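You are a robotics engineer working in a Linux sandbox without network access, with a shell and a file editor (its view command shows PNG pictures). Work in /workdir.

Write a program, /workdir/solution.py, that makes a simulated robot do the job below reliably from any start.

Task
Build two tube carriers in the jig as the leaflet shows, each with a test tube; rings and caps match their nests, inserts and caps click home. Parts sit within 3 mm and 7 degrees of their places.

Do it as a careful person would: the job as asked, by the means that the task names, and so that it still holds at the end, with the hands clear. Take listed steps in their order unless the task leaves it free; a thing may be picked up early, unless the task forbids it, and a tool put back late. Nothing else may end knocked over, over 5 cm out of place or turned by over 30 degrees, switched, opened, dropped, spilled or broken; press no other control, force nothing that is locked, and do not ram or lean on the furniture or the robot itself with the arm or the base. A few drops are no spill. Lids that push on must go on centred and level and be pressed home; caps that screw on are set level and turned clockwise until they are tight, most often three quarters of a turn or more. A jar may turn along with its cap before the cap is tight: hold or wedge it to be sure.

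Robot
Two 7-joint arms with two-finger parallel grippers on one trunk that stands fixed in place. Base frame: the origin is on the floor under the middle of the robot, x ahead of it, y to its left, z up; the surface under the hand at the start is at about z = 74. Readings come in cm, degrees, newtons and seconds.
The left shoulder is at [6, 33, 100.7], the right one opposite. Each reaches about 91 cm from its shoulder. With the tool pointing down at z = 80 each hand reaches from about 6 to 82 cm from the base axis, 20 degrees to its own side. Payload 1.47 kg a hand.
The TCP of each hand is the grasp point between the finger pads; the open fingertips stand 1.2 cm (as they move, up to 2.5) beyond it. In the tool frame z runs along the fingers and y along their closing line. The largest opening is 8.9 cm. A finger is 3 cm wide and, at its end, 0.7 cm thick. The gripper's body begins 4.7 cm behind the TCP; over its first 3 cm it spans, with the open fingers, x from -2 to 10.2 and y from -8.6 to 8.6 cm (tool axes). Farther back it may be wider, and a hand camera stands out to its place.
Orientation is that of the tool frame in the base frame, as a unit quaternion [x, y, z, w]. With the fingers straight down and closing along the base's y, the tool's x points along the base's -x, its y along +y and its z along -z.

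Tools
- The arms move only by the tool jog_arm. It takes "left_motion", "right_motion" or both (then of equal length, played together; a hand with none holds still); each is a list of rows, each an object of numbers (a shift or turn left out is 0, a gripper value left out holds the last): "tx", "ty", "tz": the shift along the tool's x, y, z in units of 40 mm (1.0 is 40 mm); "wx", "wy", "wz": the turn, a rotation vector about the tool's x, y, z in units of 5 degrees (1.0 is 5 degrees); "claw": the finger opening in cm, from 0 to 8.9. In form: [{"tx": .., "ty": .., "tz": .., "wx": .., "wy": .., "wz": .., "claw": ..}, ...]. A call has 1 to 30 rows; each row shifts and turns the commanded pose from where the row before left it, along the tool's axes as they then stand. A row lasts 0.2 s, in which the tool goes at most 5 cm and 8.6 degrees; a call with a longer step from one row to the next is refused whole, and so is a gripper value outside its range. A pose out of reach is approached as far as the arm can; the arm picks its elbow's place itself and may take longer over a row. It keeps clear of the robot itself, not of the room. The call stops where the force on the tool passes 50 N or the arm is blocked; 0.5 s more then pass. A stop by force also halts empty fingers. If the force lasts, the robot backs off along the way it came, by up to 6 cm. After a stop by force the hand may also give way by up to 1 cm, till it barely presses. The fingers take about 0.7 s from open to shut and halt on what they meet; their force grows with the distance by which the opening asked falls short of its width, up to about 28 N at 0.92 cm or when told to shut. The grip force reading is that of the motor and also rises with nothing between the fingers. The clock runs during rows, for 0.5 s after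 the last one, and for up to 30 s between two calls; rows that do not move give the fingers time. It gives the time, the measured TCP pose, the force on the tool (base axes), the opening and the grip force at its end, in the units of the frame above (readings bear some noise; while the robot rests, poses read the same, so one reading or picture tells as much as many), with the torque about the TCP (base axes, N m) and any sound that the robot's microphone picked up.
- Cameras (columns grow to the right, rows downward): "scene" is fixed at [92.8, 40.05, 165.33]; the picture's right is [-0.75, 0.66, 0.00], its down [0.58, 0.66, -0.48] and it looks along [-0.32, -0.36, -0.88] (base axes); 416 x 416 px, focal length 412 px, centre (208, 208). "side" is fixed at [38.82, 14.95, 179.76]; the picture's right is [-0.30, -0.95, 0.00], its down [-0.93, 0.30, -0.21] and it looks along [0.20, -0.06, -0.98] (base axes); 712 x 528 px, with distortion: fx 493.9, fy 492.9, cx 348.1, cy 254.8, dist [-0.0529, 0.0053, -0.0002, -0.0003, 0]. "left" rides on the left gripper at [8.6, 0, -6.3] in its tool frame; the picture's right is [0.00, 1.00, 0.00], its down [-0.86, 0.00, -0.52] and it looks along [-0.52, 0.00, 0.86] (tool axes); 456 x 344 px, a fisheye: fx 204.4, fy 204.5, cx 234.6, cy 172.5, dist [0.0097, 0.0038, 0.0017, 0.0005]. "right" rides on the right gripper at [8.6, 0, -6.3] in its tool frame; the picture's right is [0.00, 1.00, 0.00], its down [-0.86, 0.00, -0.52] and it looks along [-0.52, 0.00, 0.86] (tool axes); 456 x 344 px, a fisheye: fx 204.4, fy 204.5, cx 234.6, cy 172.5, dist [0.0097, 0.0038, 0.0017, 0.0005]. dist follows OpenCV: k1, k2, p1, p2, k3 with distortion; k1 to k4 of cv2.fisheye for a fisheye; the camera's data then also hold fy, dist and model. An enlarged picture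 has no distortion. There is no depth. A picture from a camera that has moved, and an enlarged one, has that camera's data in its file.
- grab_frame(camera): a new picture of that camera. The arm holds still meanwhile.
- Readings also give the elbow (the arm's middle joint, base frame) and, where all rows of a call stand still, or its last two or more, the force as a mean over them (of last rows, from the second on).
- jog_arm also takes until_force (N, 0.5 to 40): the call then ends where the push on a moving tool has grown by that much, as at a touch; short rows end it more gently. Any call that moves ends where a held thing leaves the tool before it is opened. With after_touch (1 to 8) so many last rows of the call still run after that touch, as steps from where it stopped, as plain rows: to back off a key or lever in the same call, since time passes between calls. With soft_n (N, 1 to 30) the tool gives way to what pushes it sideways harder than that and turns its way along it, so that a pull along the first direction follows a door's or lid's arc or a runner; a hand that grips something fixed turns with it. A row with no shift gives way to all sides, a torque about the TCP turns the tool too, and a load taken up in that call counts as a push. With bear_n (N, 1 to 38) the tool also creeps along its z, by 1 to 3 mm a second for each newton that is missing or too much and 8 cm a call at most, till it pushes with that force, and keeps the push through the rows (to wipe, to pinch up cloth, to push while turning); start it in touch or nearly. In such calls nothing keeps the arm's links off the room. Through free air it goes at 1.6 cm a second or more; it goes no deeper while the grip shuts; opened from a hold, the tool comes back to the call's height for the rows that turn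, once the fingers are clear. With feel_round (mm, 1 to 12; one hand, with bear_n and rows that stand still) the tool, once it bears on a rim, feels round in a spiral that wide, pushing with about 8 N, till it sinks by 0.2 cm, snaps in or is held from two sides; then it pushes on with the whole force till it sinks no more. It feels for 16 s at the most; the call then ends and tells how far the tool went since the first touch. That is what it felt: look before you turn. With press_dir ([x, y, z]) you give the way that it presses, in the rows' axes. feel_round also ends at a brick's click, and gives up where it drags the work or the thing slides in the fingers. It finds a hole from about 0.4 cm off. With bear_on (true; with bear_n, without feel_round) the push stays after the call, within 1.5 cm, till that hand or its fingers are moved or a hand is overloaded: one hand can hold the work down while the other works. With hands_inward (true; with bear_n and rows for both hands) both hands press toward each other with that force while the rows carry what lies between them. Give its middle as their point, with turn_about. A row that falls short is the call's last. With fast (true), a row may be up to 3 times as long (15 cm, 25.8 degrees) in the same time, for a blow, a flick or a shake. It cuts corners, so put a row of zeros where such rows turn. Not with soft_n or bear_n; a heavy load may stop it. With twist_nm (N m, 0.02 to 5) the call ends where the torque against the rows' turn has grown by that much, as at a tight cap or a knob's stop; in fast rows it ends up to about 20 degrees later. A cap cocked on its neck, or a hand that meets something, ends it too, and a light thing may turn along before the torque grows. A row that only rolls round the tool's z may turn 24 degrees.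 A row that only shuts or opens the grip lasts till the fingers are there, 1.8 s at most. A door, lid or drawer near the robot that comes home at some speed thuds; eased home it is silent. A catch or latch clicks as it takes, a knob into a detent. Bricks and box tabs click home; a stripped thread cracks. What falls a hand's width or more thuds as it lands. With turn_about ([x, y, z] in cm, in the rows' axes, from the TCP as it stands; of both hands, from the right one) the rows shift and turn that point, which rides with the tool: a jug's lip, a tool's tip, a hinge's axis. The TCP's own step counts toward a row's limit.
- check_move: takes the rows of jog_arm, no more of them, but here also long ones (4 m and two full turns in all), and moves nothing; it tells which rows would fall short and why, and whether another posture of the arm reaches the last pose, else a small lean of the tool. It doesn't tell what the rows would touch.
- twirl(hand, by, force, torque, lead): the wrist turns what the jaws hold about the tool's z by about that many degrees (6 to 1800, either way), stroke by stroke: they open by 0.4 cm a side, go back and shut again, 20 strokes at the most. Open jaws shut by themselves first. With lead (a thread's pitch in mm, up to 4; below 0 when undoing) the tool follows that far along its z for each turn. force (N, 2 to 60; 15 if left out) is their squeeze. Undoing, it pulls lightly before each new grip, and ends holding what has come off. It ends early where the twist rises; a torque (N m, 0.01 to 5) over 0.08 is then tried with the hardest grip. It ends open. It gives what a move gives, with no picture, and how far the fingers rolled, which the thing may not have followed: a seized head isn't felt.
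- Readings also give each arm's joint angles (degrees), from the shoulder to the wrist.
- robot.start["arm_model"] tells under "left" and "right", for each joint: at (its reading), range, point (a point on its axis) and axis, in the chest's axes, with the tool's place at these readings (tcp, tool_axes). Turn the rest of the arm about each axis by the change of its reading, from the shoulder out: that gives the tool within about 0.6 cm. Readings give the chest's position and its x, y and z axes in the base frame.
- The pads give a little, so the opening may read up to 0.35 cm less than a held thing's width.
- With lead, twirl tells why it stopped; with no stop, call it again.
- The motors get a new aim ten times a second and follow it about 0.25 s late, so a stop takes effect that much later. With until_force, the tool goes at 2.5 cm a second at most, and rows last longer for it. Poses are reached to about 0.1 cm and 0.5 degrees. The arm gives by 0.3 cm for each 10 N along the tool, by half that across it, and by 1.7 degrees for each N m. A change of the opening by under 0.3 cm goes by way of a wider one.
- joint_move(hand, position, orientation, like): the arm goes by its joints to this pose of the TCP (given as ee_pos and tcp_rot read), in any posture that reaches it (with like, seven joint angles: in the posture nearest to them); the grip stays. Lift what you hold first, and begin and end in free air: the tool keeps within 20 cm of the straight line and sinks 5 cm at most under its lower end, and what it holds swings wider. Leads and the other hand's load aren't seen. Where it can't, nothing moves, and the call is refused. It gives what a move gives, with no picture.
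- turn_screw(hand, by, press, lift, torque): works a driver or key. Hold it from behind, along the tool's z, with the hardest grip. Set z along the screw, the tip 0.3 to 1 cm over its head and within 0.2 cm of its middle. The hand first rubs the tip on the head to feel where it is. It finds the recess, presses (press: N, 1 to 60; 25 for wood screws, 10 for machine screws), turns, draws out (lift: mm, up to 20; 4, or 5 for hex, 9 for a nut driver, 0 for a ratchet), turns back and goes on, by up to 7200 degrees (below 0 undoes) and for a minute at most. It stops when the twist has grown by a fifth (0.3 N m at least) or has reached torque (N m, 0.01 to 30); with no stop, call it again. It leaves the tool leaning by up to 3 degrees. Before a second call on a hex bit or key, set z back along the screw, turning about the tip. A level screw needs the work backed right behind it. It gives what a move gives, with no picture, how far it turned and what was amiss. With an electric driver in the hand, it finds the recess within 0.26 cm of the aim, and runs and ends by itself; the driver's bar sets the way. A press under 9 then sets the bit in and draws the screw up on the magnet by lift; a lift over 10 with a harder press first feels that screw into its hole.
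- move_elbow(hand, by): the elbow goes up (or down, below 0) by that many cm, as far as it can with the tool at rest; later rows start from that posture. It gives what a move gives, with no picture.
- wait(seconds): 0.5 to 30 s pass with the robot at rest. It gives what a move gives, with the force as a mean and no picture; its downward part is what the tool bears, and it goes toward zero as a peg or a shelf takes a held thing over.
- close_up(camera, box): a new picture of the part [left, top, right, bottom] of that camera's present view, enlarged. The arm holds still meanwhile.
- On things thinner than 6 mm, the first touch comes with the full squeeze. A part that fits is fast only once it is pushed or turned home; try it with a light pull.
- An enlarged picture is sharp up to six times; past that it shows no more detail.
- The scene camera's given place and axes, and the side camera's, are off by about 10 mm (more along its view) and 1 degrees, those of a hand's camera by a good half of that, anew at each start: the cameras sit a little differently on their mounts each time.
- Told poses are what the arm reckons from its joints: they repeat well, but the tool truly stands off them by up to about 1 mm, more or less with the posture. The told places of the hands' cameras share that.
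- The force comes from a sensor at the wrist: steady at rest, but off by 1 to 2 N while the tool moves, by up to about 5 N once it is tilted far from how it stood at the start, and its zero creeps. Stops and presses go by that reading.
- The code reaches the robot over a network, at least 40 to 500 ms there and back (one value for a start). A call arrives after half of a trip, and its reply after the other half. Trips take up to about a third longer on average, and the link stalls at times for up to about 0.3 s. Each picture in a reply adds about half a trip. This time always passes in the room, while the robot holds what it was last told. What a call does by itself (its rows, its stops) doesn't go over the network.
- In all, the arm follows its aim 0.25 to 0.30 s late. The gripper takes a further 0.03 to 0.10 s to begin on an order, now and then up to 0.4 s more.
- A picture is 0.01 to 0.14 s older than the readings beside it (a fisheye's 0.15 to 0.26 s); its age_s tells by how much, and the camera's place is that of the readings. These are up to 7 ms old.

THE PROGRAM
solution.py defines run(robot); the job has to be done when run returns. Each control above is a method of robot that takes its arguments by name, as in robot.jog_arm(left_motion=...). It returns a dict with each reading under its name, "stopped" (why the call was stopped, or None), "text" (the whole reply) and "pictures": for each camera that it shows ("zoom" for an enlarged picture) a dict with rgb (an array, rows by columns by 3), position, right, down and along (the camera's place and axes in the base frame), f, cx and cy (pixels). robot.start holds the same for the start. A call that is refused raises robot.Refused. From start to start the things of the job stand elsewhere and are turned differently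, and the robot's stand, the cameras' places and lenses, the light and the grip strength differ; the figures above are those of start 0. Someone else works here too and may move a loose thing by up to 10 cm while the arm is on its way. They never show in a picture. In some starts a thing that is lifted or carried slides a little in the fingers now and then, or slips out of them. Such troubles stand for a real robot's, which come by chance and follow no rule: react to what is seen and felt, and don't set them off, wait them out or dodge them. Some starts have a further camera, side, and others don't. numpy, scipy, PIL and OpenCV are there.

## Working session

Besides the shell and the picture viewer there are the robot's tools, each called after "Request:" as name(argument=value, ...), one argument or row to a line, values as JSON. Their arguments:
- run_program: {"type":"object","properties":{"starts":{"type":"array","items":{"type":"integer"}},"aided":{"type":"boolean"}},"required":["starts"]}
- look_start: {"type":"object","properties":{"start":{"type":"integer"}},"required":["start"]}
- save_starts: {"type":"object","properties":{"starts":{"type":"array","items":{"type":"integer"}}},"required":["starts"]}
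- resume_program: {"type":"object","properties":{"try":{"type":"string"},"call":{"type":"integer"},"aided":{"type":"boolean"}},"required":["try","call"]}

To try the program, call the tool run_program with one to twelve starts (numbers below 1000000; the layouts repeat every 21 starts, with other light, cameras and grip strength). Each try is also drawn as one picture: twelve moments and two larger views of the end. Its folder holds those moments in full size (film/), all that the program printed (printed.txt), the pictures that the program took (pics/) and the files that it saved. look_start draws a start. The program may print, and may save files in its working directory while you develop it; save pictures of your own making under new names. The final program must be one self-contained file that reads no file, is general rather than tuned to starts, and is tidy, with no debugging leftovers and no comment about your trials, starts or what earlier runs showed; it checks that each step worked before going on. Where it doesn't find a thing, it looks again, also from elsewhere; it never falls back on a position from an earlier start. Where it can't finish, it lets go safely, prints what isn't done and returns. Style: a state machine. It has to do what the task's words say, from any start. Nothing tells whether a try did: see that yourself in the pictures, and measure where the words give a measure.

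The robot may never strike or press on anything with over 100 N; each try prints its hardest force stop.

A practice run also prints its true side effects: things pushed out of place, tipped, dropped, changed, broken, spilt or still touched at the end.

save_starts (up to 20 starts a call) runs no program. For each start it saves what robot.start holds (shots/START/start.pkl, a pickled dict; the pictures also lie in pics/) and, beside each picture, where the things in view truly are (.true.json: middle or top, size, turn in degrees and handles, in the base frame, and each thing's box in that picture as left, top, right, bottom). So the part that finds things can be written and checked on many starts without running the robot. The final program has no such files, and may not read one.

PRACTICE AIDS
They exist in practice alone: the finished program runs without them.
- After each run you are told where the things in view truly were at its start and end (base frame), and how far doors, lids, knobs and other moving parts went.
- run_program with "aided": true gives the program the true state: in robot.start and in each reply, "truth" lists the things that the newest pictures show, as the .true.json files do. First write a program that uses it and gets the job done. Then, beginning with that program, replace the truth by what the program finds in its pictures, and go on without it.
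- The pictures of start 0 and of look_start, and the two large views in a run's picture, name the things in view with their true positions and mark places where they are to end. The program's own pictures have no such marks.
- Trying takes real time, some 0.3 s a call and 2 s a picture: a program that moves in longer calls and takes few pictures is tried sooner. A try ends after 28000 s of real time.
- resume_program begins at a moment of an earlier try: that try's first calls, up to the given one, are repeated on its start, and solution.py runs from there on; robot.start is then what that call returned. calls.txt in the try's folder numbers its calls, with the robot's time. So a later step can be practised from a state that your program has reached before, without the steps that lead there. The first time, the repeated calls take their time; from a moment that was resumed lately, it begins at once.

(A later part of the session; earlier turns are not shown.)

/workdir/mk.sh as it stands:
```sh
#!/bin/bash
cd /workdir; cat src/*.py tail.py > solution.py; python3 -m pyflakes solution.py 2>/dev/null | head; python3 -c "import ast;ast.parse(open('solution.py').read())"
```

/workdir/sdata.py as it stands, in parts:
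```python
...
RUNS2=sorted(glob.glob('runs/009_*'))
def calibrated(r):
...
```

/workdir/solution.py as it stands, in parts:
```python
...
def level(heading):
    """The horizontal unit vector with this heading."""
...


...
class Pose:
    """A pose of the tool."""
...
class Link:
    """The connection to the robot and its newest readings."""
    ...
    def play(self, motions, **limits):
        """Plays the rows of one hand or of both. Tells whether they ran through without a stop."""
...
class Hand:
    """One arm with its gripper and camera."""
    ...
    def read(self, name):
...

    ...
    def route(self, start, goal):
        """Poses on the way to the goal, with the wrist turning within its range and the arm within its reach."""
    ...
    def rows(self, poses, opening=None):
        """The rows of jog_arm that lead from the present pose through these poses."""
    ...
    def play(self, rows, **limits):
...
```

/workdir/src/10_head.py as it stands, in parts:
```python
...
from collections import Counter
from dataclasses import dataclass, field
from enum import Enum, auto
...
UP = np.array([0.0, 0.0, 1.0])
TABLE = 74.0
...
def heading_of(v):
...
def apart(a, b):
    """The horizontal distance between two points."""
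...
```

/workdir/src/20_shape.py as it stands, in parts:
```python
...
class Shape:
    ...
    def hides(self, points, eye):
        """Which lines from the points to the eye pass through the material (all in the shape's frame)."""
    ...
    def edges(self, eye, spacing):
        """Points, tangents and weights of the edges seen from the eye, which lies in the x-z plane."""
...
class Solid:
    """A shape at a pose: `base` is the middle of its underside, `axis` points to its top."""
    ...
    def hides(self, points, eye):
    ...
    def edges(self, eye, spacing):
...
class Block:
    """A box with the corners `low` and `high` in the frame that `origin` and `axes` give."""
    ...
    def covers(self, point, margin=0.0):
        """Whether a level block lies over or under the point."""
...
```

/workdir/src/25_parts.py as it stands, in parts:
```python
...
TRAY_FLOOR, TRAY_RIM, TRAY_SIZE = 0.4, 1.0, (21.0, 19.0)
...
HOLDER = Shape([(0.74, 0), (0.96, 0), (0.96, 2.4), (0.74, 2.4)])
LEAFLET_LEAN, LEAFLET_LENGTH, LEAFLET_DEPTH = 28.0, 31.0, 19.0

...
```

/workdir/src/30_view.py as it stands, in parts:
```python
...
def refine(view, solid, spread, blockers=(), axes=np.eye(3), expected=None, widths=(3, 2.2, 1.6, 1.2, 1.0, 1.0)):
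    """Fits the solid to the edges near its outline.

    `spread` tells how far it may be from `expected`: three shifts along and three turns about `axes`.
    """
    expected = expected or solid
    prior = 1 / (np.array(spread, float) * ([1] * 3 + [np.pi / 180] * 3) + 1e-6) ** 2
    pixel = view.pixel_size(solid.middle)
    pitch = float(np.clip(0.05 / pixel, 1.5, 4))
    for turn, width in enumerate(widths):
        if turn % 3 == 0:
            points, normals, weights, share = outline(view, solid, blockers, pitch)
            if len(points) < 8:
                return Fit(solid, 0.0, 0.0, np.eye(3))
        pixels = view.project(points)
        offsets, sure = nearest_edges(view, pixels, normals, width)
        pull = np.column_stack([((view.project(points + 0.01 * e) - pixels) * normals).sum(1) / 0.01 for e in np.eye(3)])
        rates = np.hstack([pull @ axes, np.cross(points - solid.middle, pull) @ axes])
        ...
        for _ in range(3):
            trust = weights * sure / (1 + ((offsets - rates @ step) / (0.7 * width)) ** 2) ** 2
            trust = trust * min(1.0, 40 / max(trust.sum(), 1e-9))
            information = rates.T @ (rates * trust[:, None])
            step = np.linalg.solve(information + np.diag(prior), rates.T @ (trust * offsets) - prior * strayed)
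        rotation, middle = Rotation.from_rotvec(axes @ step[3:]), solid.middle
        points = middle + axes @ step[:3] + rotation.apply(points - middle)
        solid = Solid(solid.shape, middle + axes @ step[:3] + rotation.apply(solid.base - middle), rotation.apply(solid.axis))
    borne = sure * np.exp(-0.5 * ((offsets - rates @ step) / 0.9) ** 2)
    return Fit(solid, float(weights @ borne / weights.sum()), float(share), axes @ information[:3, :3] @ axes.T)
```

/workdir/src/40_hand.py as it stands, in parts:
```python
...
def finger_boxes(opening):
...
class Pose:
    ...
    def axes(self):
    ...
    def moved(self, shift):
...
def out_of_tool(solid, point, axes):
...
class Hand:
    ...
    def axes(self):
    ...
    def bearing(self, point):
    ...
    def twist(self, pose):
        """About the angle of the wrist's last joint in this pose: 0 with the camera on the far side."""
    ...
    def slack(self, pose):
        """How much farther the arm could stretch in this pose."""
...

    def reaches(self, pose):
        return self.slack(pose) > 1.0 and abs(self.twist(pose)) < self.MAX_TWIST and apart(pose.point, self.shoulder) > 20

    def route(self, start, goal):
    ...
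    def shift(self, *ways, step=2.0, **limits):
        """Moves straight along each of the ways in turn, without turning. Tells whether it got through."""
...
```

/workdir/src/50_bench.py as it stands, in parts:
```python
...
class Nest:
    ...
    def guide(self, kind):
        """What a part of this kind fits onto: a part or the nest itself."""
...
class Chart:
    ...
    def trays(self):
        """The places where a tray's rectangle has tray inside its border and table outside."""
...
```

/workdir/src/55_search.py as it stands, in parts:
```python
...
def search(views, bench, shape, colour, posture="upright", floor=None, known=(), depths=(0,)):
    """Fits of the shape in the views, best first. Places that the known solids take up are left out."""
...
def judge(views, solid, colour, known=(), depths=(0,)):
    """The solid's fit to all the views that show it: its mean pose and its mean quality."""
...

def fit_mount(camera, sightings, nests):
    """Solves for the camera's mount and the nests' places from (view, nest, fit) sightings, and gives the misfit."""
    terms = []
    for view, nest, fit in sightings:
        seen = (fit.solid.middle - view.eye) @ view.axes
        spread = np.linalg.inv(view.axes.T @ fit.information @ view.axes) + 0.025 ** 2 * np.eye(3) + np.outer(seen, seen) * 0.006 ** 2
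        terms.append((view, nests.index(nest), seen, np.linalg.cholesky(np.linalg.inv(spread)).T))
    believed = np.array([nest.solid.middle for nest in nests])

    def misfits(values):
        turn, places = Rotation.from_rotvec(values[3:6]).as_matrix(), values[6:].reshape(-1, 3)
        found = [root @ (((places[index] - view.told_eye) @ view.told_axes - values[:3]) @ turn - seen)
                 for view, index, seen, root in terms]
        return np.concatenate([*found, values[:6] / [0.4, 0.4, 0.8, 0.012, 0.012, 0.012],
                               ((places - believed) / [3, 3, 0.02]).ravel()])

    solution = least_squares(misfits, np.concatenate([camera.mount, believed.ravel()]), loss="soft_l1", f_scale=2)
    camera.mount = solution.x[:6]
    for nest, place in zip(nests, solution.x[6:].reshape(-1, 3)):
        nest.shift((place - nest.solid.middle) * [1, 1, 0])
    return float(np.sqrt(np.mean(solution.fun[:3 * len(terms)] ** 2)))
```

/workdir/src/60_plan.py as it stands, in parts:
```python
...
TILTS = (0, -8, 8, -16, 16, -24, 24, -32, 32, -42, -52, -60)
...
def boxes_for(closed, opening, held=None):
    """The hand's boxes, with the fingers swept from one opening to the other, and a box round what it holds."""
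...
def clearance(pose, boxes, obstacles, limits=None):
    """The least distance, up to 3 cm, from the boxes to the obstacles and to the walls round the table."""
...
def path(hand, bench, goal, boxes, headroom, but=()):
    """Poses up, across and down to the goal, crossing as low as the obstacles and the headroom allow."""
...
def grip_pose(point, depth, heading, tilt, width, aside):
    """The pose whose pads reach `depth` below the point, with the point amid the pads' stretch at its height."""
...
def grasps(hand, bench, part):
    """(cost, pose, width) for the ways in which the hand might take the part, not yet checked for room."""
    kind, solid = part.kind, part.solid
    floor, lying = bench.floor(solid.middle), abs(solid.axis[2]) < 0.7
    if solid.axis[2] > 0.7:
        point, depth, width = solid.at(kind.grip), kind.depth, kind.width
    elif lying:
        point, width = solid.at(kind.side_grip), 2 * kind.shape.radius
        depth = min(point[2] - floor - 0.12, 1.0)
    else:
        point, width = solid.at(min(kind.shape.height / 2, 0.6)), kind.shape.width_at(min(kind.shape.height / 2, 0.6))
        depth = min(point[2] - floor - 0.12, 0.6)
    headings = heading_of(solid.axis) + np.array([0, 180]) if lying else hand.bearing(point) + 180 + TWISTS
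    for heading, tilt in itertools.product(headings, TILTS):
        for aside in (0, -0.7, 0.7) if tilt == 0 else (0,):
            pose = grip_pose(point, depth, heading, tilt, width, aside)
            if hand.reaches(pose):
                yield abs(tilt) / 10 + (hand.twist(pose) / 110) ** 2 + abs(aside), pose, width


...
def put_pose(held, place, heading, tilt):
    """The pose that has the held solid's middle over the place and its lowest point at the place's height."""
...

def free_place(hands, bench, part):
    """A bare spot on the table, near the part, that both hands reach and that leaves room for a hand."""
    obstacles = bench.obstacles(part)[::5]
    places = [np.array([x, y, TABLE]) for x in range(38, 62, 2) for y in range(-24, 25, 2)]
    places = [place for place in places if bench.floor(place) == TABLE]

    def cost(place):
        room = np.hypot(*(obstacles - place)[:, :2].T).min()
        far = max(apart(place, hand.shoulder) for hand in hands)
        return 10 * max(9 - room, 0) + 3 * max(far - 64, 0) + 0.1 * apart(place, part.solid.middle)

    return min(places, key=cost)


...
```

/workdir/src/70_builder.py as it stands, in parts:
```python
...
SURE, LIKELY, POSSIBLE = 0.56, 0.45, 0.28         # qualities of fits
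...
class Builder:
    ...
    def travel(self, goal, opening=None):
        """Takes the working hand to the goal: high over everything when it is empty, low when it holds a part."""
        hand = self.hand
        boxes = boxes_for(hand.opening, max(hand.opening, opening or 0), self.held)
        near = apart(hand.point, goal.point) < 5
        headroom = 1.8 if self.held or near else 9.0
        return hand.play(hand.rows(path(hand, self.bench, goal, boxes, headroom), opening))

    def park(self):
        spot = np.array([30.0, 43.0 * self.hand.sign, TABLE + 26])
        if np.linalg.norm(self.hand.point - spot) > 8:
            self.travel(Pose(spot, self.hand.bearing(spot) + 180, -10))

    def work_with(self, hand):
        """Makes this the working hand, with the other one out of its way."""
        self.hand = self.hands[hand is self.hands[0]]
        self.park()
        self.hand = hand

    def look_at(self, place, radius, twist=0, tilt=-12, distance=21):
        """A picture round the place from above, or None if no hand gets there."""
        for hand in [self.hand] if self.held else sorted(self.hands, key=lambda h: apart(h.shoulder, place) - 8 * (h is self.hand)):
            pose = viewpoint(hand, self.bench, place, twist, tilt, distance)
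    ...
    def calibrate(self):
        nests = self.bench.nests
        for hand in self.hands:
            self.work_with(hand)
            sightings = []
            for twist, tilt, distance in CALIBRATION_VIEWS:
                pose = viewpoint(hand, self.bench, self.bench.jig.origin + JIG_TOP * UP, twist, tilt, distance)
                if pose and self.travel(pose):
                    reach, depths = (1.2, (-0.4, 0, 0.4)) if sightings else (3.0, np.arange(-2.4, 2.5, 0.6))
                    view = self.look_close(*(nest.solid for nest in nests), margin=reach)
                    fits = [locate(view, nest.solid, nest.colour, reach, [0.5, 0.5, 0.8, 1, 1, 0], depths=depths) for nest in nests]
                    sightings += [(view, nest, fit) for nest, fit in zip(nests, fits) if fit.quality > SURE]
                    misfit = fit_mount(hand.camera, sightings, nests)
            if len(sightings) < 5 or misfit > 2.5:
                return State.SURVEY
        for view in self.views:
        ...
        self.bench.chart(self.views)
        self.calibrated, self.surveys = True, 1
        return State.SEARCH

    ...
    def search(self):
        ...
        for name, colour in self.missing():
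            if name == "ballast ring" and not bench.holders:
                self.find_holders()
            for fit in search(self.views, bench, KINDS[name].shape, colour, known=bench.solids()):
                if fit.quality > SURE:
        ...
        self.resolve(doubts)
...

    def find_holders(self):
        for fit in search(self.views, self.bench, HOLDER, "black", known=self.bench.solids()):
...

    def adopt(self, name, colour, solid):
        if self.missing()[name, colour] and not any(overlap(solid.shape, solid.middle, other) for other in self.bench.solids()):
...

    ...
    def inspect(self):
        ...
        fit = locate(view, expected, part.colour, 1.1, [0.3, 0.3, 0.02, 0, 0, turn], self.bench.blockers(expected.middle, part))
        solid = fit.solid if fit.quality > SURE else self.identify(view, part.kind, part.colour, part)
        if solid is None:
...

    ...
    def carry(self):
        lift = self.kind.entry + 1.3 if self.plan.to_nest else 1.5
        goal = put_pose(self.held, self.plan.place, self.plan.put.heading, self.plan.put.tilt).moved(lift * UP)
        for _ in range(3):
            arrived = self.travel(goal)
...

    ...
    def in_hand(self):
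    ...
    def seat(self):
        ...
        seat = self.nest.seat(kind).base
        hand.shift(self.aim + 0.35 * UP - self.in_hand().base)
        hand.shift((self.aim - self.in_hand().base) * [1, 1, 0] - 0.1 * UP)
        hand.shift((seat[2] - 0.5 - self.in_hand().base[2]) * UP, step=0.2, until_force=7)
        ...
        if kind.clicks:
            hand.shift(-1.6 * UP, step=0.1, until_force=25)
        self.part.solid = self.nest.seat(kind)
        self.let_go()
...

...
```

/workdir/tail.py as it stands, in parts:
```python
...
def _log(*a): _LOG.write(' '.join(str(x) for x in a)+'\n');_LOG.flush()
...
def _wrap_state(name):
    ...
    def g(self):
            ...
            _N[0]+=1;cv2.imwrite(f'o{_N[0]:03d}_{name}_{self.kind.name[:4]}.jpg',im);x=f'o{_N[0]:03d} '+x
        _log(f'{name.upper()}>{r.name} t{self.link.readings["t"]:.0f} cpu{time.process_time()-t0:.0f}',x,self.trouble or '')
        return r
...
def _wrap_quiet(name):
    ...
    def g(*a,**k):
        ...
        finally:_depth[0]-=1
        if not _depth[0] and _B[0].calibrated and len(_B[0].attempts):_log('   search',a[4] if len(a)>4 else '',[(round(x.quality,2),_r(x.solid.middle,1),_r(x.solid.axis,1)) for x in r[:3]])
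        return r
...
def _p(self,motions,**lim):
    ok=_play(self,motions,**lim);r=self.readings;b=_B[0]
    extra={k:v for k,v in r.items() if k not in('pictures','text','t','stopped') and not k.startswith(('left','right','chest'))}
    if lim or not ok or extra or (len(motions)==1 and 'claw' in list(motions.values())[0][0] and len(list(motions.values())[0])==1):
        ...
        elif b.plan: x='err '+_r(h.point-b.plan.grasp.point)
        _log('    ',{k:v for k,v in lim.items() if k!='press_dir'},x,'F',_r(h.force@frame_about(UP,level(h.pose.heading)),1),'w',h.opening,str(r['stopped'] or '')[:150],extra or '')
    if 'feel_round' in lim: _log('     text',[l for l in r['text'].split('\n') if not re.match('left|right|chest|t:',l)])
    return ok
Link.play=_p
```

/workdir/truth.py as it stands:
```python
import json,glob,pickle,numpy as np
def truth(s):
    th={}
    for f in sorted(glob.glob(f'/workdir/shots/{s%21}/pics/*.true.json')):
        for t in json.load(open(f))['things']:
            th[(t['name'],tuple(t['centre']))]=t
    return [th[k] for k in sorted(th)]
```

```bash
cd /workdir && grep -v '   search' runs/010_start8/log.txt | sed 's/np.float64//g' | cut -c1-230 | head -70
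```

```text
SURVEY>CALIBRATE t16 cpu16  
CALIBRATE>SEARCH t87 cpu31 [0.13,-0.18,0.86][-0.49,0.13,0.04] [-0.1,0.1,-0.02][0.71,-0.37,0.16][61.31,-2.97,75.7] [67.52,2.07,75.7] 
SEARCH>CHOOSE t87 cpu70 missing {} holders 2 
CHOOSE>INSPECT t87 cpu2 white foot yellow left cost 0.9 at [63.4,21.0,74.4] ax [-0.0,-0.0,1.0] tw 0 tilt 0 op 1.5 put tw 0 tilt 0 nest True 
INSPECT>LOOK_ROUND t126 cpu4 o001 q0.39 v1.0 d[0.02,-0.19,0.0] a0.0 
LOOK_ROUND>SEARCH t135 cpu0  
SEARCH>CHOOSE t135 cpu4 missing {} holders 2 
CHOOSE>INSPECT t135 cpu2 white foot yellow right cost 0.9 at [46.7,6.9,74.0] ax [-0.0,0.0,1.0] tw 0 tilt 0 op 1.5 put tw -0 tilt -0 nest True 
INSPECT>LOOK_ROUND t149 cpu4 o002 q0.48 v1.0 d[-0.0,0.04,0.01] a0.0 
LOOK_ROUND>SEARCH t165 cpu0  
SEARCH>CHOOSE t165 cpu4 missing {} holders 2 
CHOOSE>INSPECT t165 cpu2 white foot yellow left cost 0.9 at [46.8,7.0,74.0] ax [0.0,0.0,1.0] tw 0 tilt 0 op 1.5 put tw -0 tilt -0 nest True 
INSPECT>LOOK_ROUND t174 cpu4 o003 q0.48 v1.0 d[0.09,-0.14,0.01] a0.0 
LOOK_ROUND>SEARCH t183 cpu0  
SEARCH>CHOOSE t183 cpu3 missing {} holders 2 
CHOOSE>INSPECT t183 cpu2 white foot yellow right cost 0.9 at [46.8,7.0,74.0] ax [0.0,-0.0,1.0] tw 0 tilt 0 op 1.5 put tw 0 tilt 0 nest True 
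INSPECT>GRASP t196 cpu0 o004 q0.56 v1.0 d[0.12,0.09,0.01] a0.0 
     {'until_force': 6} err [-0.01,0.01,-0.05] F [-0.2,-0.1,-0.1] w 2.68  
     {} err [0.01,0.0,-0.03] F [-0.3,0.4,0.8] w 1.2  
GRASP>CARRY t200 cpu0  
CARRY>ALIGN t203 cpu0  
ALIGN>SEAT t203 cpu0 o005 q0.55 v0.7 d[0.0,0.07,0.04] a0.9 | q0.77 v0.6 d[0.03,0.08,-0.01] a0.0 
     {'until_force': 7} rel [0.08,0.07,0.21] F [0.6,0.1,-0.1] w 1.2 stopped in row 6 (right hand): the force on the tool changed by as much as was asked; the commanded pose now lies on the row's line, as far along as t {'stopped i
     {} rel [0.07,0.08,0.21] F [-0.1,-0.3,0.0] w 2.17  
SEAT>CHECK t210 cpu0  
CHECK>CHOOSE t210 cpu0 o006 q0.82 v0.9 d[-0.03,0.06,0.08] a0.1 
CHOOSE>INSPECT t210 cpu1 white foot blue left cost 0.9 at [63.4,21.0,74.4] ax [0.0,-0.0,1.0] tw 0 tilt 0 op 1.5 put tw -0 tilt -0 nest True 
INSPECT>GRASP t220 cpu0 o007 q0.70 v1.0 d[0.06,-0.05,0.04] a0.0 
     {'until_force': 6} err [0.01,-0.0,0.03] F [0.3,-0.3,-0.2] w 2.68  
     {} err [0.0,0.01,0.01] F [0.2,0.2,0.1] w 1.2  
GRASP>CARRY t224 cpu0  
CARRY>ALIGN t227 cpu0  
ALIGN>SEAT t227 cpu0 o008 q0.72 v0.7 d[0.03,0.06,0.05] a0.2 | q0.69 v0.6 d[0.13,0.12,-0.01] a0.0 
     {'until_force': 7} rel [0.12,0.12,-0.02] F [-0.1,-0.0,0.6] w 1.2 stopped in row 6 (left hand): the force on the tool changed by as much as was asked; the commanded pose now lies on the row's line, as far along as th {'stopped
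     {} rel [0.13,0.13,-0.03] F [-0.0,-0.1,-0.2] w 2.2  
SEAT>CHECK t234 cpu0  
CHECK>CHOOSE t234 cpu0 o009 q0.80 v1.0 d[0.08,0.05,0.01] a0.2 
CHOOSE>INSPECT t234 cpu1 steel ballast ring yellow left cost 0.9 at [48.4,31.9,74.0] ax [0.0,-0.0,1.0] tw 0 tilt 0 op 1.5 put tw 0 tilt -0 nest True 
INSPECT>LOOK_ROUND t237 cpu6 o010 q0.00 v0.0 d[0.0,0.0,0.0] a0.0 
LOOK_ROUND>SEARCH t249 cpu0  
SEARCH>CHOOSE t249 cpu2 missing {} holders 2 
CHOOSE>INSPECT t249 cpu1 steel ballast ring yellow left cost 0.9 at [48.4,31.8,74.0] ax [0.0,0.0,1.0] tw 0 tilt 0 op 1.5 put tw -0 tilt -0 nest True 
INSPECT>GRASP t255 cpu2 o011 q0.52 v1.0 d[0.01,-0.1,0.02] a0.0 
     {'until_force': 6} err [-0.05,0.01,-0.04] F [-0.1,0.3,0.1] w 3.95  
     {} err [-0.04,0.01,-0.02] F [-0.1,0.2,0.1] w 2.39  
GRASP>CARRY t262 cpu0  
CARRY>ALIGN t265 cpu0  
ALIGN>SEAT t265 cpu0 o012 q0.67 v0.9 d[0.09,0.08,0.02] a0.8 | q0.79 v0.6 d[0.03,0.01,0.0] a0.0 
     {'until_force': 7} rel [0.03,0.07,-0.01] F [0.1,0.3,0.7] w 2.39 stopped in row 9 (left hand): the force on the tool changed by as much as was asked; the commanded pose now lies on the row's line, as far along as th {'stopped 
     {} rel [0.03,0.07,-0.01] F [0.0,0.0,0.0] w 3.44  
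SEAT>CHECK t273 cpu0  
CHECK>CHOOSE t273 cpu0 o013 q0.76 v0.9 d[-0.07,-0.01,-0.01] a0.4 
CHOOSE>INSPECT t273 cpu1 steel ballast ring blue left cost 0.9 at [52.0,42.2,74.0] ax [0.0,0.0,1.0] tw 0 tilt 0 op 1.5 put tw 0 tilt -0 nest True 
INSPECT>GRASP t279 cpu2 o014 q0.53 v1.0 d[0.04,-0.05,0.01] a0.0 
     {'until_force': 6} err [0.01,0.03,0.02] F [0.1,0.3,0.4] w 3.95  
     {} err [0.01,0.02,0.03] F [0.4,0.2,0.1] w 2.39  
GRASP>CARRY t285 cpu0  
CARRY>ALIGN t289 cpu0  
ALIGN>SEAT t289 cpu0 o015 q0.71 v0.9 d[0.01,0.01,0.01] a0.3 | q0.72 v0.6 d[0.14,0.19,0.01] a0.0 
     {'until_force': 7} rel [0.13,0.13,-0.02] F [-0.4,-1.3,0.7] w 2.39 stopped in row 9 (left hand): the force on the tool changed by as much as was asked; the commanded pose now lies on the row's line, as far along as th {'stoppe
     {} rel [0.1,0.28,-0.03] F [0.2,0.1,0.0] w 3.44  
SEAT>CHECK t296 cpu0  
CHECK>CHOOSE t296 cpu0 o016 q0.77 v0.9 d[0.11,0.15,-0.01] a0.5 
CHOOSE>INSPECT t296 cpu0 white body yellow left cost 1.6 at [83.5,39.4,74.0] ax [-0.0,0.0,1.0] tw 0 tilt -16 op 1.5 put tw -0 tilt -16 nest True 
INSPECT>LOOK_ROUND t298 cpu34 o017 q0.00 v0.0 d[0.0,0.0,0.0] a0.0 
LOOK_ROUND>SEARCH t334 cpu0  
SEARCH>CHOOSE t334 cpu5 missing {} holders 2 
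CHOOSE>INSPECT t334 cpu0 white body yellow left cost 1.6 at [83.5,39.3,74.0] ax [-0.0,-0.0,1.0] tw 0 tilt -16 op 1.5 put tw 0 tilt -16 nest True 
INSPECT>GRASP t344 cpu1 o018 q0.71 v1.0 d[0.04,-0.11,0.03] a0.0 
     {'until_force': 6} err [-0.09,-0.0,0.02] F [0.1,0.1,0.4] w 4.64  
```

```bash
cd /workdir && cat > e8.py <<'E'


def run(robot):
    link=Link(robot)
    H={s:Hand(link,s) for s in('left','right')}
    def show(h,tag=''):
        r=link.readings
        print(h.side[0],tag,'t%.1f'%r['t'],np.round(h.point).astype(int).tolist(),np.round(h.read('joint angles')).astype(int).tolist(),np.round(h.read('elbow')).astype(int).tolist(),'SHORT' if 'out of reach' in r['text'] else '')
    def at(h,r,b,z,tw=0,tilt=0):
        p=np.array([*h.shoulder[:2],z])+r*level(b*h.sign)
        return Pose(p,b*h.sign+180+tw*h.sign,tilt)
    def go(h,g,n=30,tag=''):
        R=h.rows(h.route(h.pose,g))
        for i in range(0,len(R),n):
            h.play(R[i:i+n]);show(h,tag)
    def jm(h,g,like):
        try:
            link.readings=robot.joint_move(hand=h.side,position=[float(v) for v in g.point],orientation=[float(v) for v in Rotation.from_matrix(g.axes).as_quat()],like=[float(v) for v in like])
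            show(h,'JM');print('   ',[l for l in link.readings['text'].split('\n') if not l.startswith(('left_','right_','chest','t:'))])
        except robot.Refused as e: print('refused',e)
    L,R=H['left'],H['right']
    print('roll',L.roll_sign,R.roll_sign)
    go(R,at(R,28,20,100))
    go(L,at(L,28,10,100),tag='park')
    go(L,at(L,60,-30,92),3,'out')
    go(L,at(L,30,0,92),3,'in')
    link.readings=robot.move_elbow(hand='left',by=30);show(L,'elbow');print([l for l in link.readings['text'].split('\n') if not l.startswith(('left_','right_','chest','t:'))])
    go(L,at(L,60,-30,92),3,'out')
    link.readings=robot.move_elbow(hand='left',by=30);show(L,'elbow')
    go(L,at(L,60,-30,92,70),30,'tw')
    go(L,at(L,60,-30,92,-70),30,'tw')
    go(L,at(L,60,-30,92,0),30,'tw')
    jm(L,L.pose,[30,20,0,90,0,90,0])
    for _ in range(2):
        go(L,at(L,32,5,90),30,'in')
        go(L,at(L,60,-30,90),30,'out')
    go(L,at(L,40,-10,95),30,'mid')
    jm(L,L.pose,[10,0,0,120,0,60,0])
    jm(L,at(L,60,-30,92),[30,20,0,90,0,90,0])
    jm(L,at(L,28,10,100),[-10,-50,0,150,0,70,0])
    go(R,at(R,60,-30,92),3,'out')
    go(R,at(R,30,0,92),3,'in')
E
cat src/*.py e8.py > solution.py
```

```text
(no output)
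```

Request:
run_program(
  starts=[0],
)

```text
start 0: the program ran to its end; ended at 84 s after 37 calls; force stops 0; side effects: none; picture: runs/012_start0/film.png
truly, at the start (base frame, cm): carrier jig middle [67.5, 2.0, 75.0], turned -90.0 degrees; carrier foot middle [62.3, 32.7, 75.3], turned -180.0 degrees; ballast ring middle [89.6, 29.2, 74.4], turned -130.0 degrees; carrier body middle [76.3, -1.2, 75.8], turned -107.0 degrees; marker ring middle [47.2, -22.2, 74.5], turned 130.0 degrees; empty test tube middle [67.2, -15.4, 78.2], turned 46.0 degrees; carrier foot middle [73.9, 25.1, 75.3], turned 32.0 degrees; ballast ring middle [78.1, 38.0, 74.4], turned 129.0 degrees; carrier body middle [50.2, 6.9, 75.8], turned -86.0 degrees; marker ring middle [47.4, 14.5, 74.5], turned 24.0 degrees; empty test tube middle [77.8, -26.0, 77.8], turned -105.0 degrees; carrier insert middle [65.2, -37.0, 75.8], turned -108.0 degrees; test tube cap middle [62.8, -21.1, 75.2], turned 91.0 degrees; carrier insert middle [56.8, -27.1, 75.8], turned -130.0 degrees; test tube cap middle [72.7, -8.7, 74.8], turned 156.0 degrees; ring and tube tray middle [67.5, -20.5, 75.4], turned -90.0 degrees
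truly, at the end (base frame, cm): carrier jig middle [67.5, 2.0, 75.0], turned -90.0 degrees; carrier foot middle [62.3, 32.7, 75.3], turned -180.0 degrees; ballast ring middle [89.6, 29.2, 74.4], turned -130.0 degrees; carrier body middle [76.3, -1.2, 75.8], turned -107.0 degrees; marker ring middle [47.2, -22.2, 74.5], turned 130.0 degrees; empty test tube middle [67.2, -15.4, 78.2], turned 46.0 degrees; carrier foot middle [73.9, 25.1, 75.3], turned 32.0 degrees; ballast ring middle [78.1, 38.0, 74.4], turned 129.0 degrees; carrier body middle [50.2, 6.9, 75.8], turned -86.0 degrees; marker ring middle [47.4, 14.5, 74.5], turned 24.0 degrees; empty test tube middle [77.8, -26.0, 77.8], turned -105.0 degrees; carrier insert middle [65.2, -37.0, 75.8], turned -108.0 degrees; test tube cap middle [62.8, -21.1, 75.2], turned 91.0 degrees; carrier insert middle [56.8, -27.1, 75.8], turned -130.0 degrees; test tube cap middle [72.7, -8.7, 74.8], turned 156.0 degrees; ring and tube tray middle [67.5, -20.5, 75.4], turned -90.0 degrees
 30, 98] [-5, -28, 9, 140, 4, 68, 2] [-3, 31, 129] 
l out t16.2 [46, 21, 96] [0, -10, 17, 128, 3, 61, 5] [6, 31, 130] 
l out t17.7 [52, 11, 94] [5, 11, 22, 109, -5, 61, 8] [16, 30, 129] 
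l out t19.2 [58, 3, 92] [12, 29, 22, 88, -12, 66, 7] [24, 27, 124] 
l in t21.6 [52, 11, 92] [5, 11, 22, 112, -5, 58, 7] [16, 30, 129] 
l in t23.1 [45, 21, 92] [0, -10, 17, 135, 4, 54, 2] [6, 31, 130] 
l in t24.7 [37, 31, 92] [-5, -28, 8, 152, 5, 56, -2] [-3, 31, 129] 
l in t25.9 [36, 33, 92] [-8, -32, 8, 154, 5, 58, -4] [-5, 31, 128] 
l elbow t27.1 [36, 33, 92] [-8, -32, 8, 154, 5, 58, -4] [-5, 31, 128] SHORT
['left hand out of reach, approached as far as the arm can: row 1']
l out t29.6 [42, 25, 92] [-3, -17, 15, 142, 6, 55, 0] [2, 31, 130] 
l out t31.1 [49, 15, 92] [2, 3, 22, 121, -1, 56, 5] [12, 31, 130] 
l out t32.7 [56, 5, 92] [10, 25, 24, 94, -10, 64, 8] [22, 28, 125] 
l out t34.7 [58, 3, 92] [12, 29, 23, 87, -12, 66, 7] [24, 27, 124] 
l elbow t35.9 [58, 3, 92] [12, 29, 23, 87, -12, 66, 7] [24, 27, 124] SHORT
l tw t38.9 [58, 3, 92] [21, 28, 11, 88, -6, 64, 74] [22, 26, 124] 
l tw t43.6 [58, 3, 92] [3, 32, 35, 87, -19, 67, -58] [25, 29, 123] 
l tw t46.6 [58, 3, 92] [12, 29, 23, 88, -12, 66, 7] [24, 27, 124] 
l JM t47.7 [58, 3, 92] [12, 29, 23, 88, -12, 65, 7] [24, 27, 124] 
    []
l in t50.8 [38, 36, 90] [-11, -25, 7, 153, 3, 52, -2] [-2, 31, 129] 
l out t54.0 [58, 3, 90] [12, 31, 23, 89, -13, 63, 8] [24, 27, 123] 
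l in t57.1 [38, 36, 90] [-11, -25, 6, 153, 3, 52, -3] [-1, 31, 129] 
l out t60.3 [58, 3, 90] [10, 31, 24, 89, -14, 63, 9] [24, 27, 123] 
l mid t62.8 [45, 26, 95] [-7, -13, 16, 133, 4, 59, -4] [5, 31, 130] 
l JM t64.3 [45, 26, 95] [9, -12, 1, 133, 0, 59, 0] [5, 33, 130] 
    []
l JM t67.1 [58, 3, 92] [11, 29, 24, 88, -12, 66, 8] [24, 27, 124] 
    []
l JM t70.4 [34, 38, 100] [-19, -40, 7, 146, 5, 74, -5] [-8, 28, 126] 
    []
r out t72.0 [38, -35, 98] [19, -33, -18, 142, -11, 70, 17] [-4, -38, 128] 
r out t73.5 [44, -25, 96] [28, -16, -14, 133, -4, 62, 13] [4, -35, 130] 
r out t75.0 [50, -15, 94] [32, 4, -10, 116, 1, 60, 7] [12, -30, 130] 
r out t76.6 [57, -5, 92] [36, 24, -8, 93, 4, 64, -1] [20, -24, 125] 
r out t77.7 [58, -3, 92] [36, 28, -8, 88, 4, 65, -2] [21, -23, 124] 
r in t79.2 [52, -11, 92] [35, 10, -10, 113, 2, 57, 2] [15, -28, 129] 
r in t80.8 [45, -21, 92] [30, -9, -13, 135, -2, 54, 7] [7, -34, 130] 
r in t82.4 [37, -31, 92] [22, -29, -19, 151, -10, 57, 10] [-3, -38, 129] 
r in t83.5 [36, -33, 92] [20, -32, -19, 153, -12, 58, 10] [-4, -39, 128]
```

```bash
cd /workdir && cat sdata.py dev.py mont.py | head -120
```

```text
from dev import *
from truth import truth
NAME={'ballast ring':'ballast ring','carrier body':'body','carrier foot':'foot','carrier insert':'insert','empty test tube':'tube','marker ring':'marker ring','test tube cap':'cap'}
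def load(f,cam=None,**k):
    p=json.load(open(f[:-4]+'.json'));p['rgb']=cv2.imread(f)[:,:,::-1];return View(p,cam or Camera(),**k)
RUNS=sorted(glob.glob('runs/007_*')+glob.glob('runs/008_*'))
def tiles(r):
    C=[Camera(),Camera()]
    V=[load(f,C[i%2]) for i,f in enumerate(sorted(glob.glob(r+'/pics/*zoom.png'))[:8])]
    for k in(0,1): C[k].table_colour=np.median(np.concatenate([v.rgb.reshape(-1,3) for v in V[k::2]]),0)
    return V
def parts(r): return [(NAME[t['name']],np.array([*t['centre'][:2],max(t['foot_top_z'][0],74)]),t['tilt']) for t in truth(int(r.split('start')[1])) if t['name'] in NAME]
RUNS2=sorted(glob.glob('runs/009_*'))
def calibrated(r):
    V=tiles(r);C,N=pickle.load(open(r+'/cal.pkl','rb'))
    for i,v in enumerate(V): v.camera.mount=C[i%2][0];v.correct(v.camera.mount)
    b=Bench();b.nests=[Nest(c,Solid(NEST,p)) for c,p in N];b.chart(V);return V,b
import glob,pickle,json,os,time
exec(''.join(open(f).read() for f in sorted(glob.glob('/workdir/src/*.py'))))
from mont import mont
def draw(view,solids,blockers=(),k=2,crop=None,gamma=0.7):
    im=((view.rgb[:,:,::-1]/255.)**gamma*255).astype(np.uint8); im=cv2.resize(im,None,fx=k,fy=k,interpolation=cv2.INTER_CUBIC)
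    al=[]
    for s in solids:
        p,n,w,_=outline(view,s,[b for b in blockers if b is not s],7/k*2)
        for q,ww in zip((view.project(p)+.5)*k-.5,w):
            cv2.circle(im,tuple(int(x) for x in np.round(q*16)),14,(0,255,0) if ww>.45 else (255,255,0),-1,cv2.LINE_AA,4); al.append(q)
    if crop and al:
        al=np.array(al);c=(al.min(0)+al.max(0))/2;h=(al.max(0)-al.min(0)).max()/2*crop
        x0,y0=np.maximum(c-h,0).astype(int);x1,y1=(c+h).astype(int);im=im[y0:y1,x0:x1]
    return im
import sys,cv2,numpy as np
def mont(ims,out='v/a.png',cols=4,size=400,labels=None):
    t=[]
    for i,im in enumerate(ims):
        name=None
        if isinstance(im,str): name=im.split('/')[-1][:-4]; im=cv2.imread(im)
        if labels: name=labels[i]
        k=size/max(im.shape[:2]); im=cv2.resize(im,None,fx=k,fy=k,interpolation=cv2.INTER_AREA if k<1 else cv2.INTER_CUBIC)
        if name: cv2.putText(im,str(name),(3,14),0,0.45,(0,255,0),1)
        t.append(im)
    H=max(i.shape[0] for i in t)
    u=[]
    for im in t:
        c=np.zeros((H,size,3),np.uint8); c[:im.shape[0],:im.shape[1]]=im[:,:size]; u.append(c)
    while len(u)%cols: u.append(np.zeros_like(u[0]))
    cv2.imwrite(out,np.vstack([np.hstack(u[i:i+cols]) for i in range(0,len(u),cols)]))
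if __name__=='__main__': mont(sys.argv[3:],cols=int(sys.argv[1]),size=int(sys.argv[2]))
```

```bash
cd /workdir && cat > t.py <<'E'
from sdata import *
for r in RUNS2:
    V,b=calibrated(r)
    out=[]
    for f in search(V,b,HOLDER,'black')[:4]:
        for t in b.trays:
            if t.covers(f.solid.base): out.append((round(f.quality,2),((f.solid.base-t.origin)@t.axes)[:2].round(1).tolist()))
    print(r,[(t.origin[:2].round(1).tolist(),round(heading_of(t.axes[:,0]))) for t in b.trays],out)
E
time python3 t.py; python3 mont.py 4 400 runs/010_start8/o00[1-4]* runs/010_start8/o011* runs/010_start8/o014* runs/010_start8/o019* runs/010_start8/o020*
```

```text
runs/009_start24 [([57.4, 24.4], 90), ([57.4, -20.8], 90)] [(0.6, [-6.8, 3.0]), (0.49, [-6.8, -4.5])]
runs/009_start26 [([71.0, 23.2], 90), ([67.6, -20.4], 90)] [(0.6, [-6.8, 3.1]), (0.59, [-6.8, -4.4])]
runs/009_start28 [([57.8, -35.6], 90), ([57.8, 9.8], 90)] [(0.57, [-6.7, -4.4]), (0.56, [-6.8, -4.4]), (0.54, [-6.7, 3.1]), (0.36, [-7.2, 2.9])]
runs/009_start29 [([62.8, 19.4], 90), ([62.6, -25.6], 90)] [(0.57, [-6.7, -4.3]), (0.56, [-6.8, 3.1])]
runs/009_start31 [([62.8, 14.4], 90), ([64.8, -30.4], 90)] [(0.48, [-6.9, -4.2]), (0.45, [-6.9, 3.2]), (0.38, [7.6, -6.3]), (0.37, [7.6, -6.3])]
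runs/009_start33 [([57.4, 19.4], 90), ([57.4, -25.4], 90)] [(0.58, [-6.8, -4.4]), (0.51, [-6.8, 3.1]), (0.35, [-7.5, -4.7])]
runs/009_start36 [([57.4, 19.4], 90), ([57.6, -25.4], 90)] [(0.58, [-6.8, 3.0]), (0.58, [-6.8, -4.5]), (0.57, [-6.8, -4.5]), (0.37, [-6.7, 6.5])]
runs/009_start37 [([57.6, 19.6], 90), ([57.4, -25.6], 90)] [(0.54, [-6.9, -4.5]), (0.51, [-6.8, 3.0])]
real	1m2.630s
user	1m2.502s
sys	0m0.384s
```

View /workdir/v/a.png

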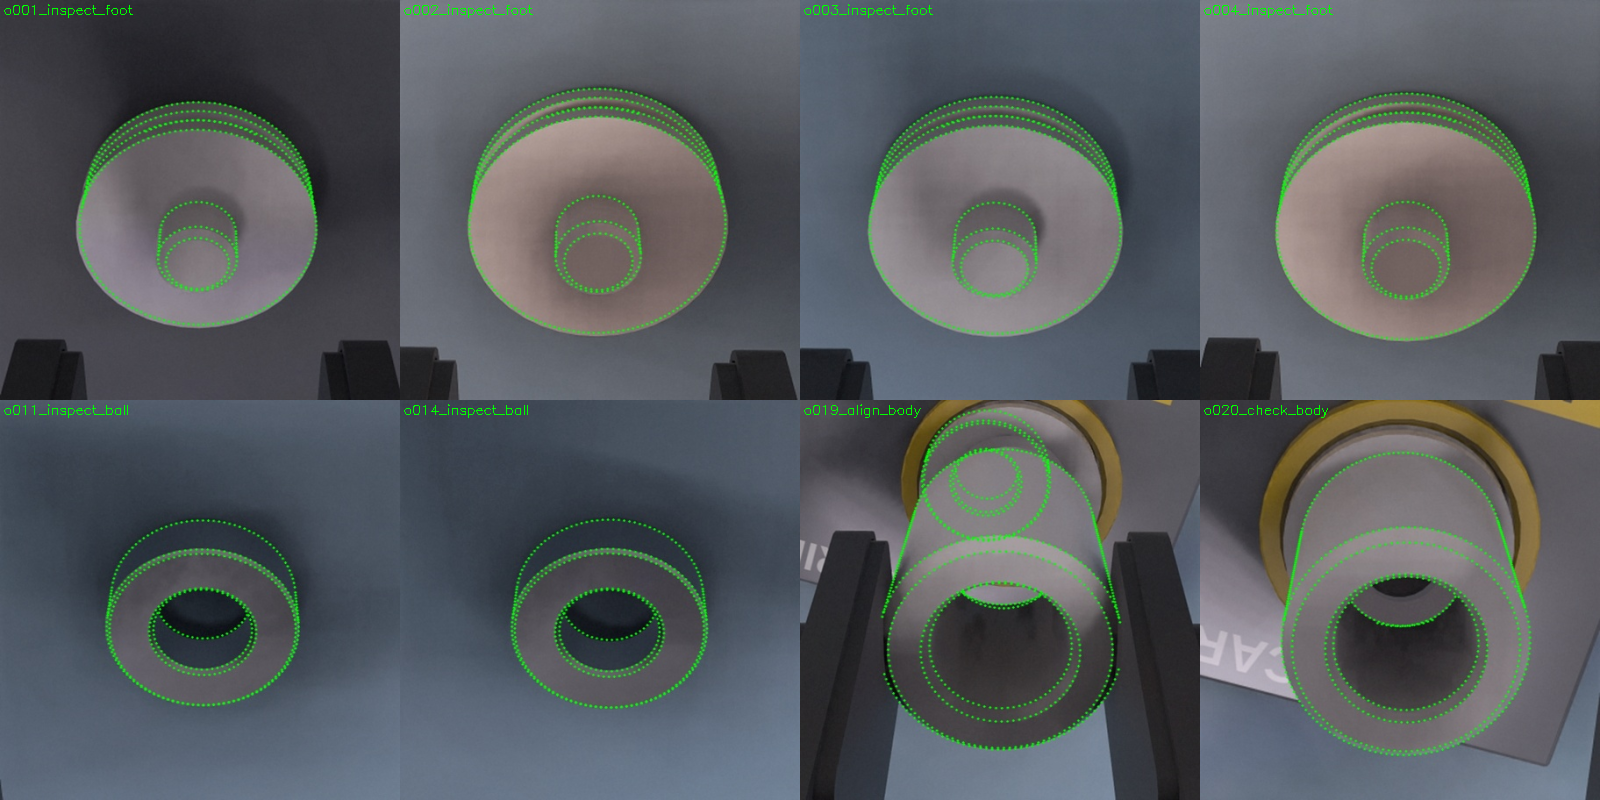

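```bash
cd /workdir && python3 - <<'E'
import re
def sub(f,a,b,n=1):
    s=open(f).read(); assert a in s,(f,a); open(f,'w').write(s.replace(a,b) if n==0 else s.replace(a,b,n))
# tolerance
sub('src/30_view.py','''    pitch = float(np.clip(0.05 / pixel, 1.5, 4))
    for turn, width in enumerate(widths):''','''    pitch, slack = float(np.clip(0.05 / pixel, 1.5, 4)), max(0.022 / pixel, 1.0)
    for turn, width in enumerate(slack * np.array(widths)):''')
sub('src/30_view.py','''((offsets - rates @ step) / 0.9) ** 2)''','''((offsets - rates @ step) / (0.9 * slack)) ** 2)''')
# holders
sub('src/25_parts.py','''LEAFLET_LEAN,''','''HOLDER_PLACES = ((-6.8, 3.1), (-6.8, -4.4))     # in the frame of the tray that has them
LEAFLET_LEAN,''')
sub('src/55_search.py','''def fit_mount(''','''def find_holders(views, bench):
    """The empty tube holders that are part of one of the trays."""
    pairs = [[judge(views, Solid(HOLDER, tray.origin + tray.axes @ [way * x, way * y, TRAY_FLOOR]), "black") for x, y in HOLDER_PLACES]
             for tray in bench.trays for way in (1, -1)]
    pairs = [pair for pair in pairs if pair[0].quality + pair[1].quality > 0.5]
    return [fit.solid for fit in max(pairs, key=lambda pair: pair[0].quality + pair[1].quality, default=[])]


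def fit_mount(''')
# hand
sub('src/40_hand.py','''    def reaches(self, pose):
        return self.slack(pose) > 1.0 and abs(self.twist(pose)) < self.MAX_TWIST and apart(pose.point, self.shoulder) > 20
''','''    def reaches(self, pose, spare=1.0):
        return self.slack(pose) > spare and abs(self.twist(pose)) < self.MAX_TWIST and apart(pose.point, self.shoulder) > 20

    def is_at(self, pose):
        return np.linalg.norm(self.point - pose.point) < 0.5 and np.trace(self.axes.T @ pose.axes) > 2.998

    @property
    def wound_up(self):
        """Whether the shoulder's joints have crept against each other, toward the ends of their ranges."""
        return abs(self.read("joint angles")[2]) > 45

    def unwind(self):
        """Brings the elbow back over the arm, with the tool staying where it is."""
        _, lift, _, elbow, _, wrist, _ = self.read("joint angles")
        like = [-self.sign * self.bearing(self.point), -abs(lift), 0, elbow, 0, wrist, self.roll_sign * self.twist(self.pose)]
        with suppress(self.link.robot.Refused):
            self.link.readings = self.link.robot.joint_move(hand=self.side, position=self.read("ee_pos"),
                                                            orientation=self.read("tcp_rot"), like=[float(v) for v in like])
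''')
sub('src/10_head.py','from dataclasses','from contextlib import suppress\nfrom dataclasses')
sub('src/60_plan.py','''        for aside in (0, -0.7, 0.7) if tilt == 0 else (0,):
            pose = grip_pose(point, depth, heading, tilt, width, aside)
            if hand.reaches(pose):
                yield abs(tilt) / 10 + (hand.twist(pose) / 110) ** 2 + abs(aside), pose, width
''','''        for aside in {0: (0, -0.7, 0.7), TILTS[-1]: (0, 0.8 * depth)}.get(tilt, (0,)):
            pose = grip_pose(point, depth, heading, tilt, width, aside)
            if hand.reaches(pose, 0.1):
                strain = 6 * max(1 - hand.slack(pose), 0)
                yield abs(tilt) / 10 + (hand.twist(pose) / 110) ** 2 + abs(aside) + strain, pose, width
''')
sub('src/60_plan.py','''def free_place(''','''def hover_pose(hand, bench, held, put, guide, lift):
    """A pose near the put pose and above it, from where the camera sees the guide past the held part."""
    boxes, obstacles, best = boxes_for(hand.opening, hand.opening, held), bench.obstacles(), (np.inf, put.moved(lift * UP))
    ahead, left = level(put.heading), level(put.heading + 90)
    for higher, forward, aside in itertools.product((0, 1.5, 3), np.arange(0, 4.1, 0.5), (0, -1.5, 1.5, -3, 3)):
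        way = higher * UP + forward * ahead + aside * left
        pose, cost = put.moved(lift * UP + way), 0.05 * np.linalg.norm(way * [1, 1, 1.5]) + 0.03 * abs(aside)
        if cost < best[0] and hand.reaches(pose):
            eye = pose.point + pose.axes @ hand.lens_mount[0]
            points, _, weights = guide.edges(eye, 0.3)
            hidden = out_of_tool(held, pose.point, pose.axes).hides(points, eye)
            for low, high in finger_boxes(hand.opening):
                hidden |= Block(pose.point, pose.axes, low, high).hides(points, eye)
            cost += weights @ hidden / weights.sum()
            if cost < best[0] and clearance(pose, boxes, obstacles, bench.limits) > 0.7:
                best = cost, pose
    return best[1]


def free_place(''')
B='src/70_builder.py'
sub(B,'''        return hand.play(hand.rows(path(hand, self.bench, goal, boxes, headroom), opening))

    def park(self):
        spot = np.array([30.0, 43.0 * self.hand.sign, TABLE + 26])
        if np.linalg.norm(self.hand.point - spot) > 8:
            self.travel(Pose(spot, self.hand.bearing(spot) + 180, -10))
''','''        hand.play(hand.rows(path(hand, self.bench, goal, boxes, headroom), opening))
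        return hand.is_at(goal)

    def park(self):
        spot = np.array([30.0, 43.0 * self.hand.sign, TABLE + 26])
        if np.linalg.norm(self.hand.point - spot) > 8:
            self.travel(Pose(spot, self.hand.bearing(spot) + 180, -10))
        if self.hand.wound_up:
            self.hand.unwind()
''')
sub(B,'''        self.park()
        self.hand = hand

''','''        self.park()
        self.hand = hand
        if hand.wound_up and not self.held:
            self.park()

''')
sub(B,'''            if name == "ballast ring" and not bench.holders:
                self.find_holders()
''','')
s=open(B).read();a=s.index('    def find_holders');b=s.index('    def adopt');open(B,'w').write(s[:a]+s[b:])
sub(B,'''        self.calibrated, self.surveys = True, 1''','''        self.bench.holders = find_holders(self.views, self.bench)
        self.calibrated, self.surveys = True, 1''')
sub(B,'fit.solid if fit.quality > SURE else self.identify','fit.solid if fit.quality > LIKELY else self.identify')
sub(B,'''        lift = self.kind.entry + 1.3 if self.plan.to_nest else 1.5
        goal = put_pose(self.held, self.plan.place, self.plan.put.heading, self.plan.put.tilt).moved(lift * UP)
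''','''        put = put_pose(self.held, self.plan.place, self.plan.put.heading, self.plan.put.tilt)
        goal = put.moved(1.5 * UP)
        if self.plan.to_nest:
            goal = hover_pose(self.hand, self.bench, self.held, put, self.nest.guide(self.kind).solid, self.kind.entry + 1.2)
''')
sub(B,'''        hand.shift(self.aim + 0.35 * UP - self.in_hand().base)
''','''        way = self.aim - self.in_hand().base
        hand.shift(way * [1, 1, 0], (way[2] + 0.35) * UP)
''')
sub(B,'''            hand.shift(-1.6 * UP, step=0.1, until_force=25)
''','''            for force in (10, 15, 20, 28):
                hand.shift(-1.6 * UP, step=0.1, until_force=force)
''')
sub('tail.py',"""_log(f'{name.upper()}>{r.name} t{self.link.readings["t"]:.0f} cpu{time.process_time()-t0:.0f}',x,self.trouble or '')""",
"""_log(f'{name.upper()}>{r.name} t{self.link.readings["t"]:.0f} cpu{time.process_time()-t0:.0f} j3 {self.hand.read("joint angles")[2]:.0f}',x,self.trouble or '')""")
sub('tail.py',"""k not in('pictures','text','t','stopped') and not k.startswith(('left','right','chest'))}""","""k not in('pictures','text','t') and not k.startswith(('left','right','chest','stopped'))}
    txt=[l[:170] for l in r['text'].split('\\n') if not re.match('left_|right_|chest|t:|stopped in row',l) and 'joints allow' not in l]
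    if txt: extra['txt']=txt""")
sub('tail.py',"""str(r['stopped'] or '')[:150]""","""re.sub(r'stopped in row (\\d+) \\(\\w+ hand\\): the force on the tool changed by as much as was asked.*',r'TOUCH\\1',str(r['stopped'] or ''))[:150]""")
sub('tail.py',"""    if 'feel_round' in lim: _log('     text',[l for l in r['text'].split('\\n') if not re.match('left|right|chest|t:',l)])\n""","")
sub('tail.py',"""[(round(x.quality,2),""","""[(round(float(x.quality),2),""")
E
./mk.sh; cat > t.py <<'E'
from sdata import *
for r in RUNS2[:8]:
    V,b=calibrated(r);t=time.time()
    print(r,[((s.base-tr.origin)@tr.axes).round(1).tolist() for s in find_holders(V,b) for tr in b.trays if tr.covers(s.base)],round(time.time()-t,1))
E
python3 t.py; python3 - <<'E'
from truth import truth
import numpy as np
for s in range(20):
    T=truth(s); print(s,max(round(t['centre'][0]) for t in T if 'tray' not in t['name'] and 'leaf' not in t['name']),[ (np.round(t['centre'][:2]).tolist()) for t in T if 'jig' in t['name']],end=' | ')
E
```

```text
runs/009_start24 [[-6.8, 3.0, 0.4], [-6.8, -4.5, 0.4]] 0.5
runs/009_start26 [[-6.8, 3.1, 0.4], [-6.8, -4.4, 0.4]] 0.4
runs/009_start28 [[-6.7, 3.1, 0.4], [-6.7, -4.4, 0.4]] 0.7
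runs/009_start29 [[-6.8, 3.1, 0.4], [-6.7, -4.3, 0.4]] 0.8
runs/009_start31 [[-6.9, 3.3, 0.4], [-6.9, -4.2, 0.4]] 0.6
runs/009_start33 [[-6.8, 3.1, 0.4], [-6.8, -4.4, 0.4]] 0.7
runs/009_start36 [[-6.8, 3.0, 0.4], [-6.8, -4.5, 0.4]] 0.7
runs/009_start37 [[-6.8, 3.0, 0.4], [-6.9, -4.5, 0.4]] 0.8
0 90 [[68.0, 2.0]] | 1 87 [[50.0, 11.0]] | 2 73 [[62.0, -3.0]] | 3 73 [[58.0, 2.0]] | 4 82 [[58.0, -3.0]] | 5 78 [[68.0, 2.0]] | 6 76 [[59.0, -2.0]] | 7 78 [[58.0, -13.0]] | 8 89 [[64.0, -1.0]] | 9 67 [[58.0, -13.0]] | 10 84 [[62.0, -8.0]] | 11 90 [[68.0, 2.0]] | 12 70 [[49.0, 2.0]] | 13 60 [[58.0, -8.0]] | 14 80 [[66.0, -10.0]] | 15 68 [[52.0, -6.0]] | 16 76 [[55.0, -3.0]] | 17 85 [[66.0, 1.0]] | 18 73 [[62.0, -3.0]] | 19 82 [[58.0, -3.0]] | 
```

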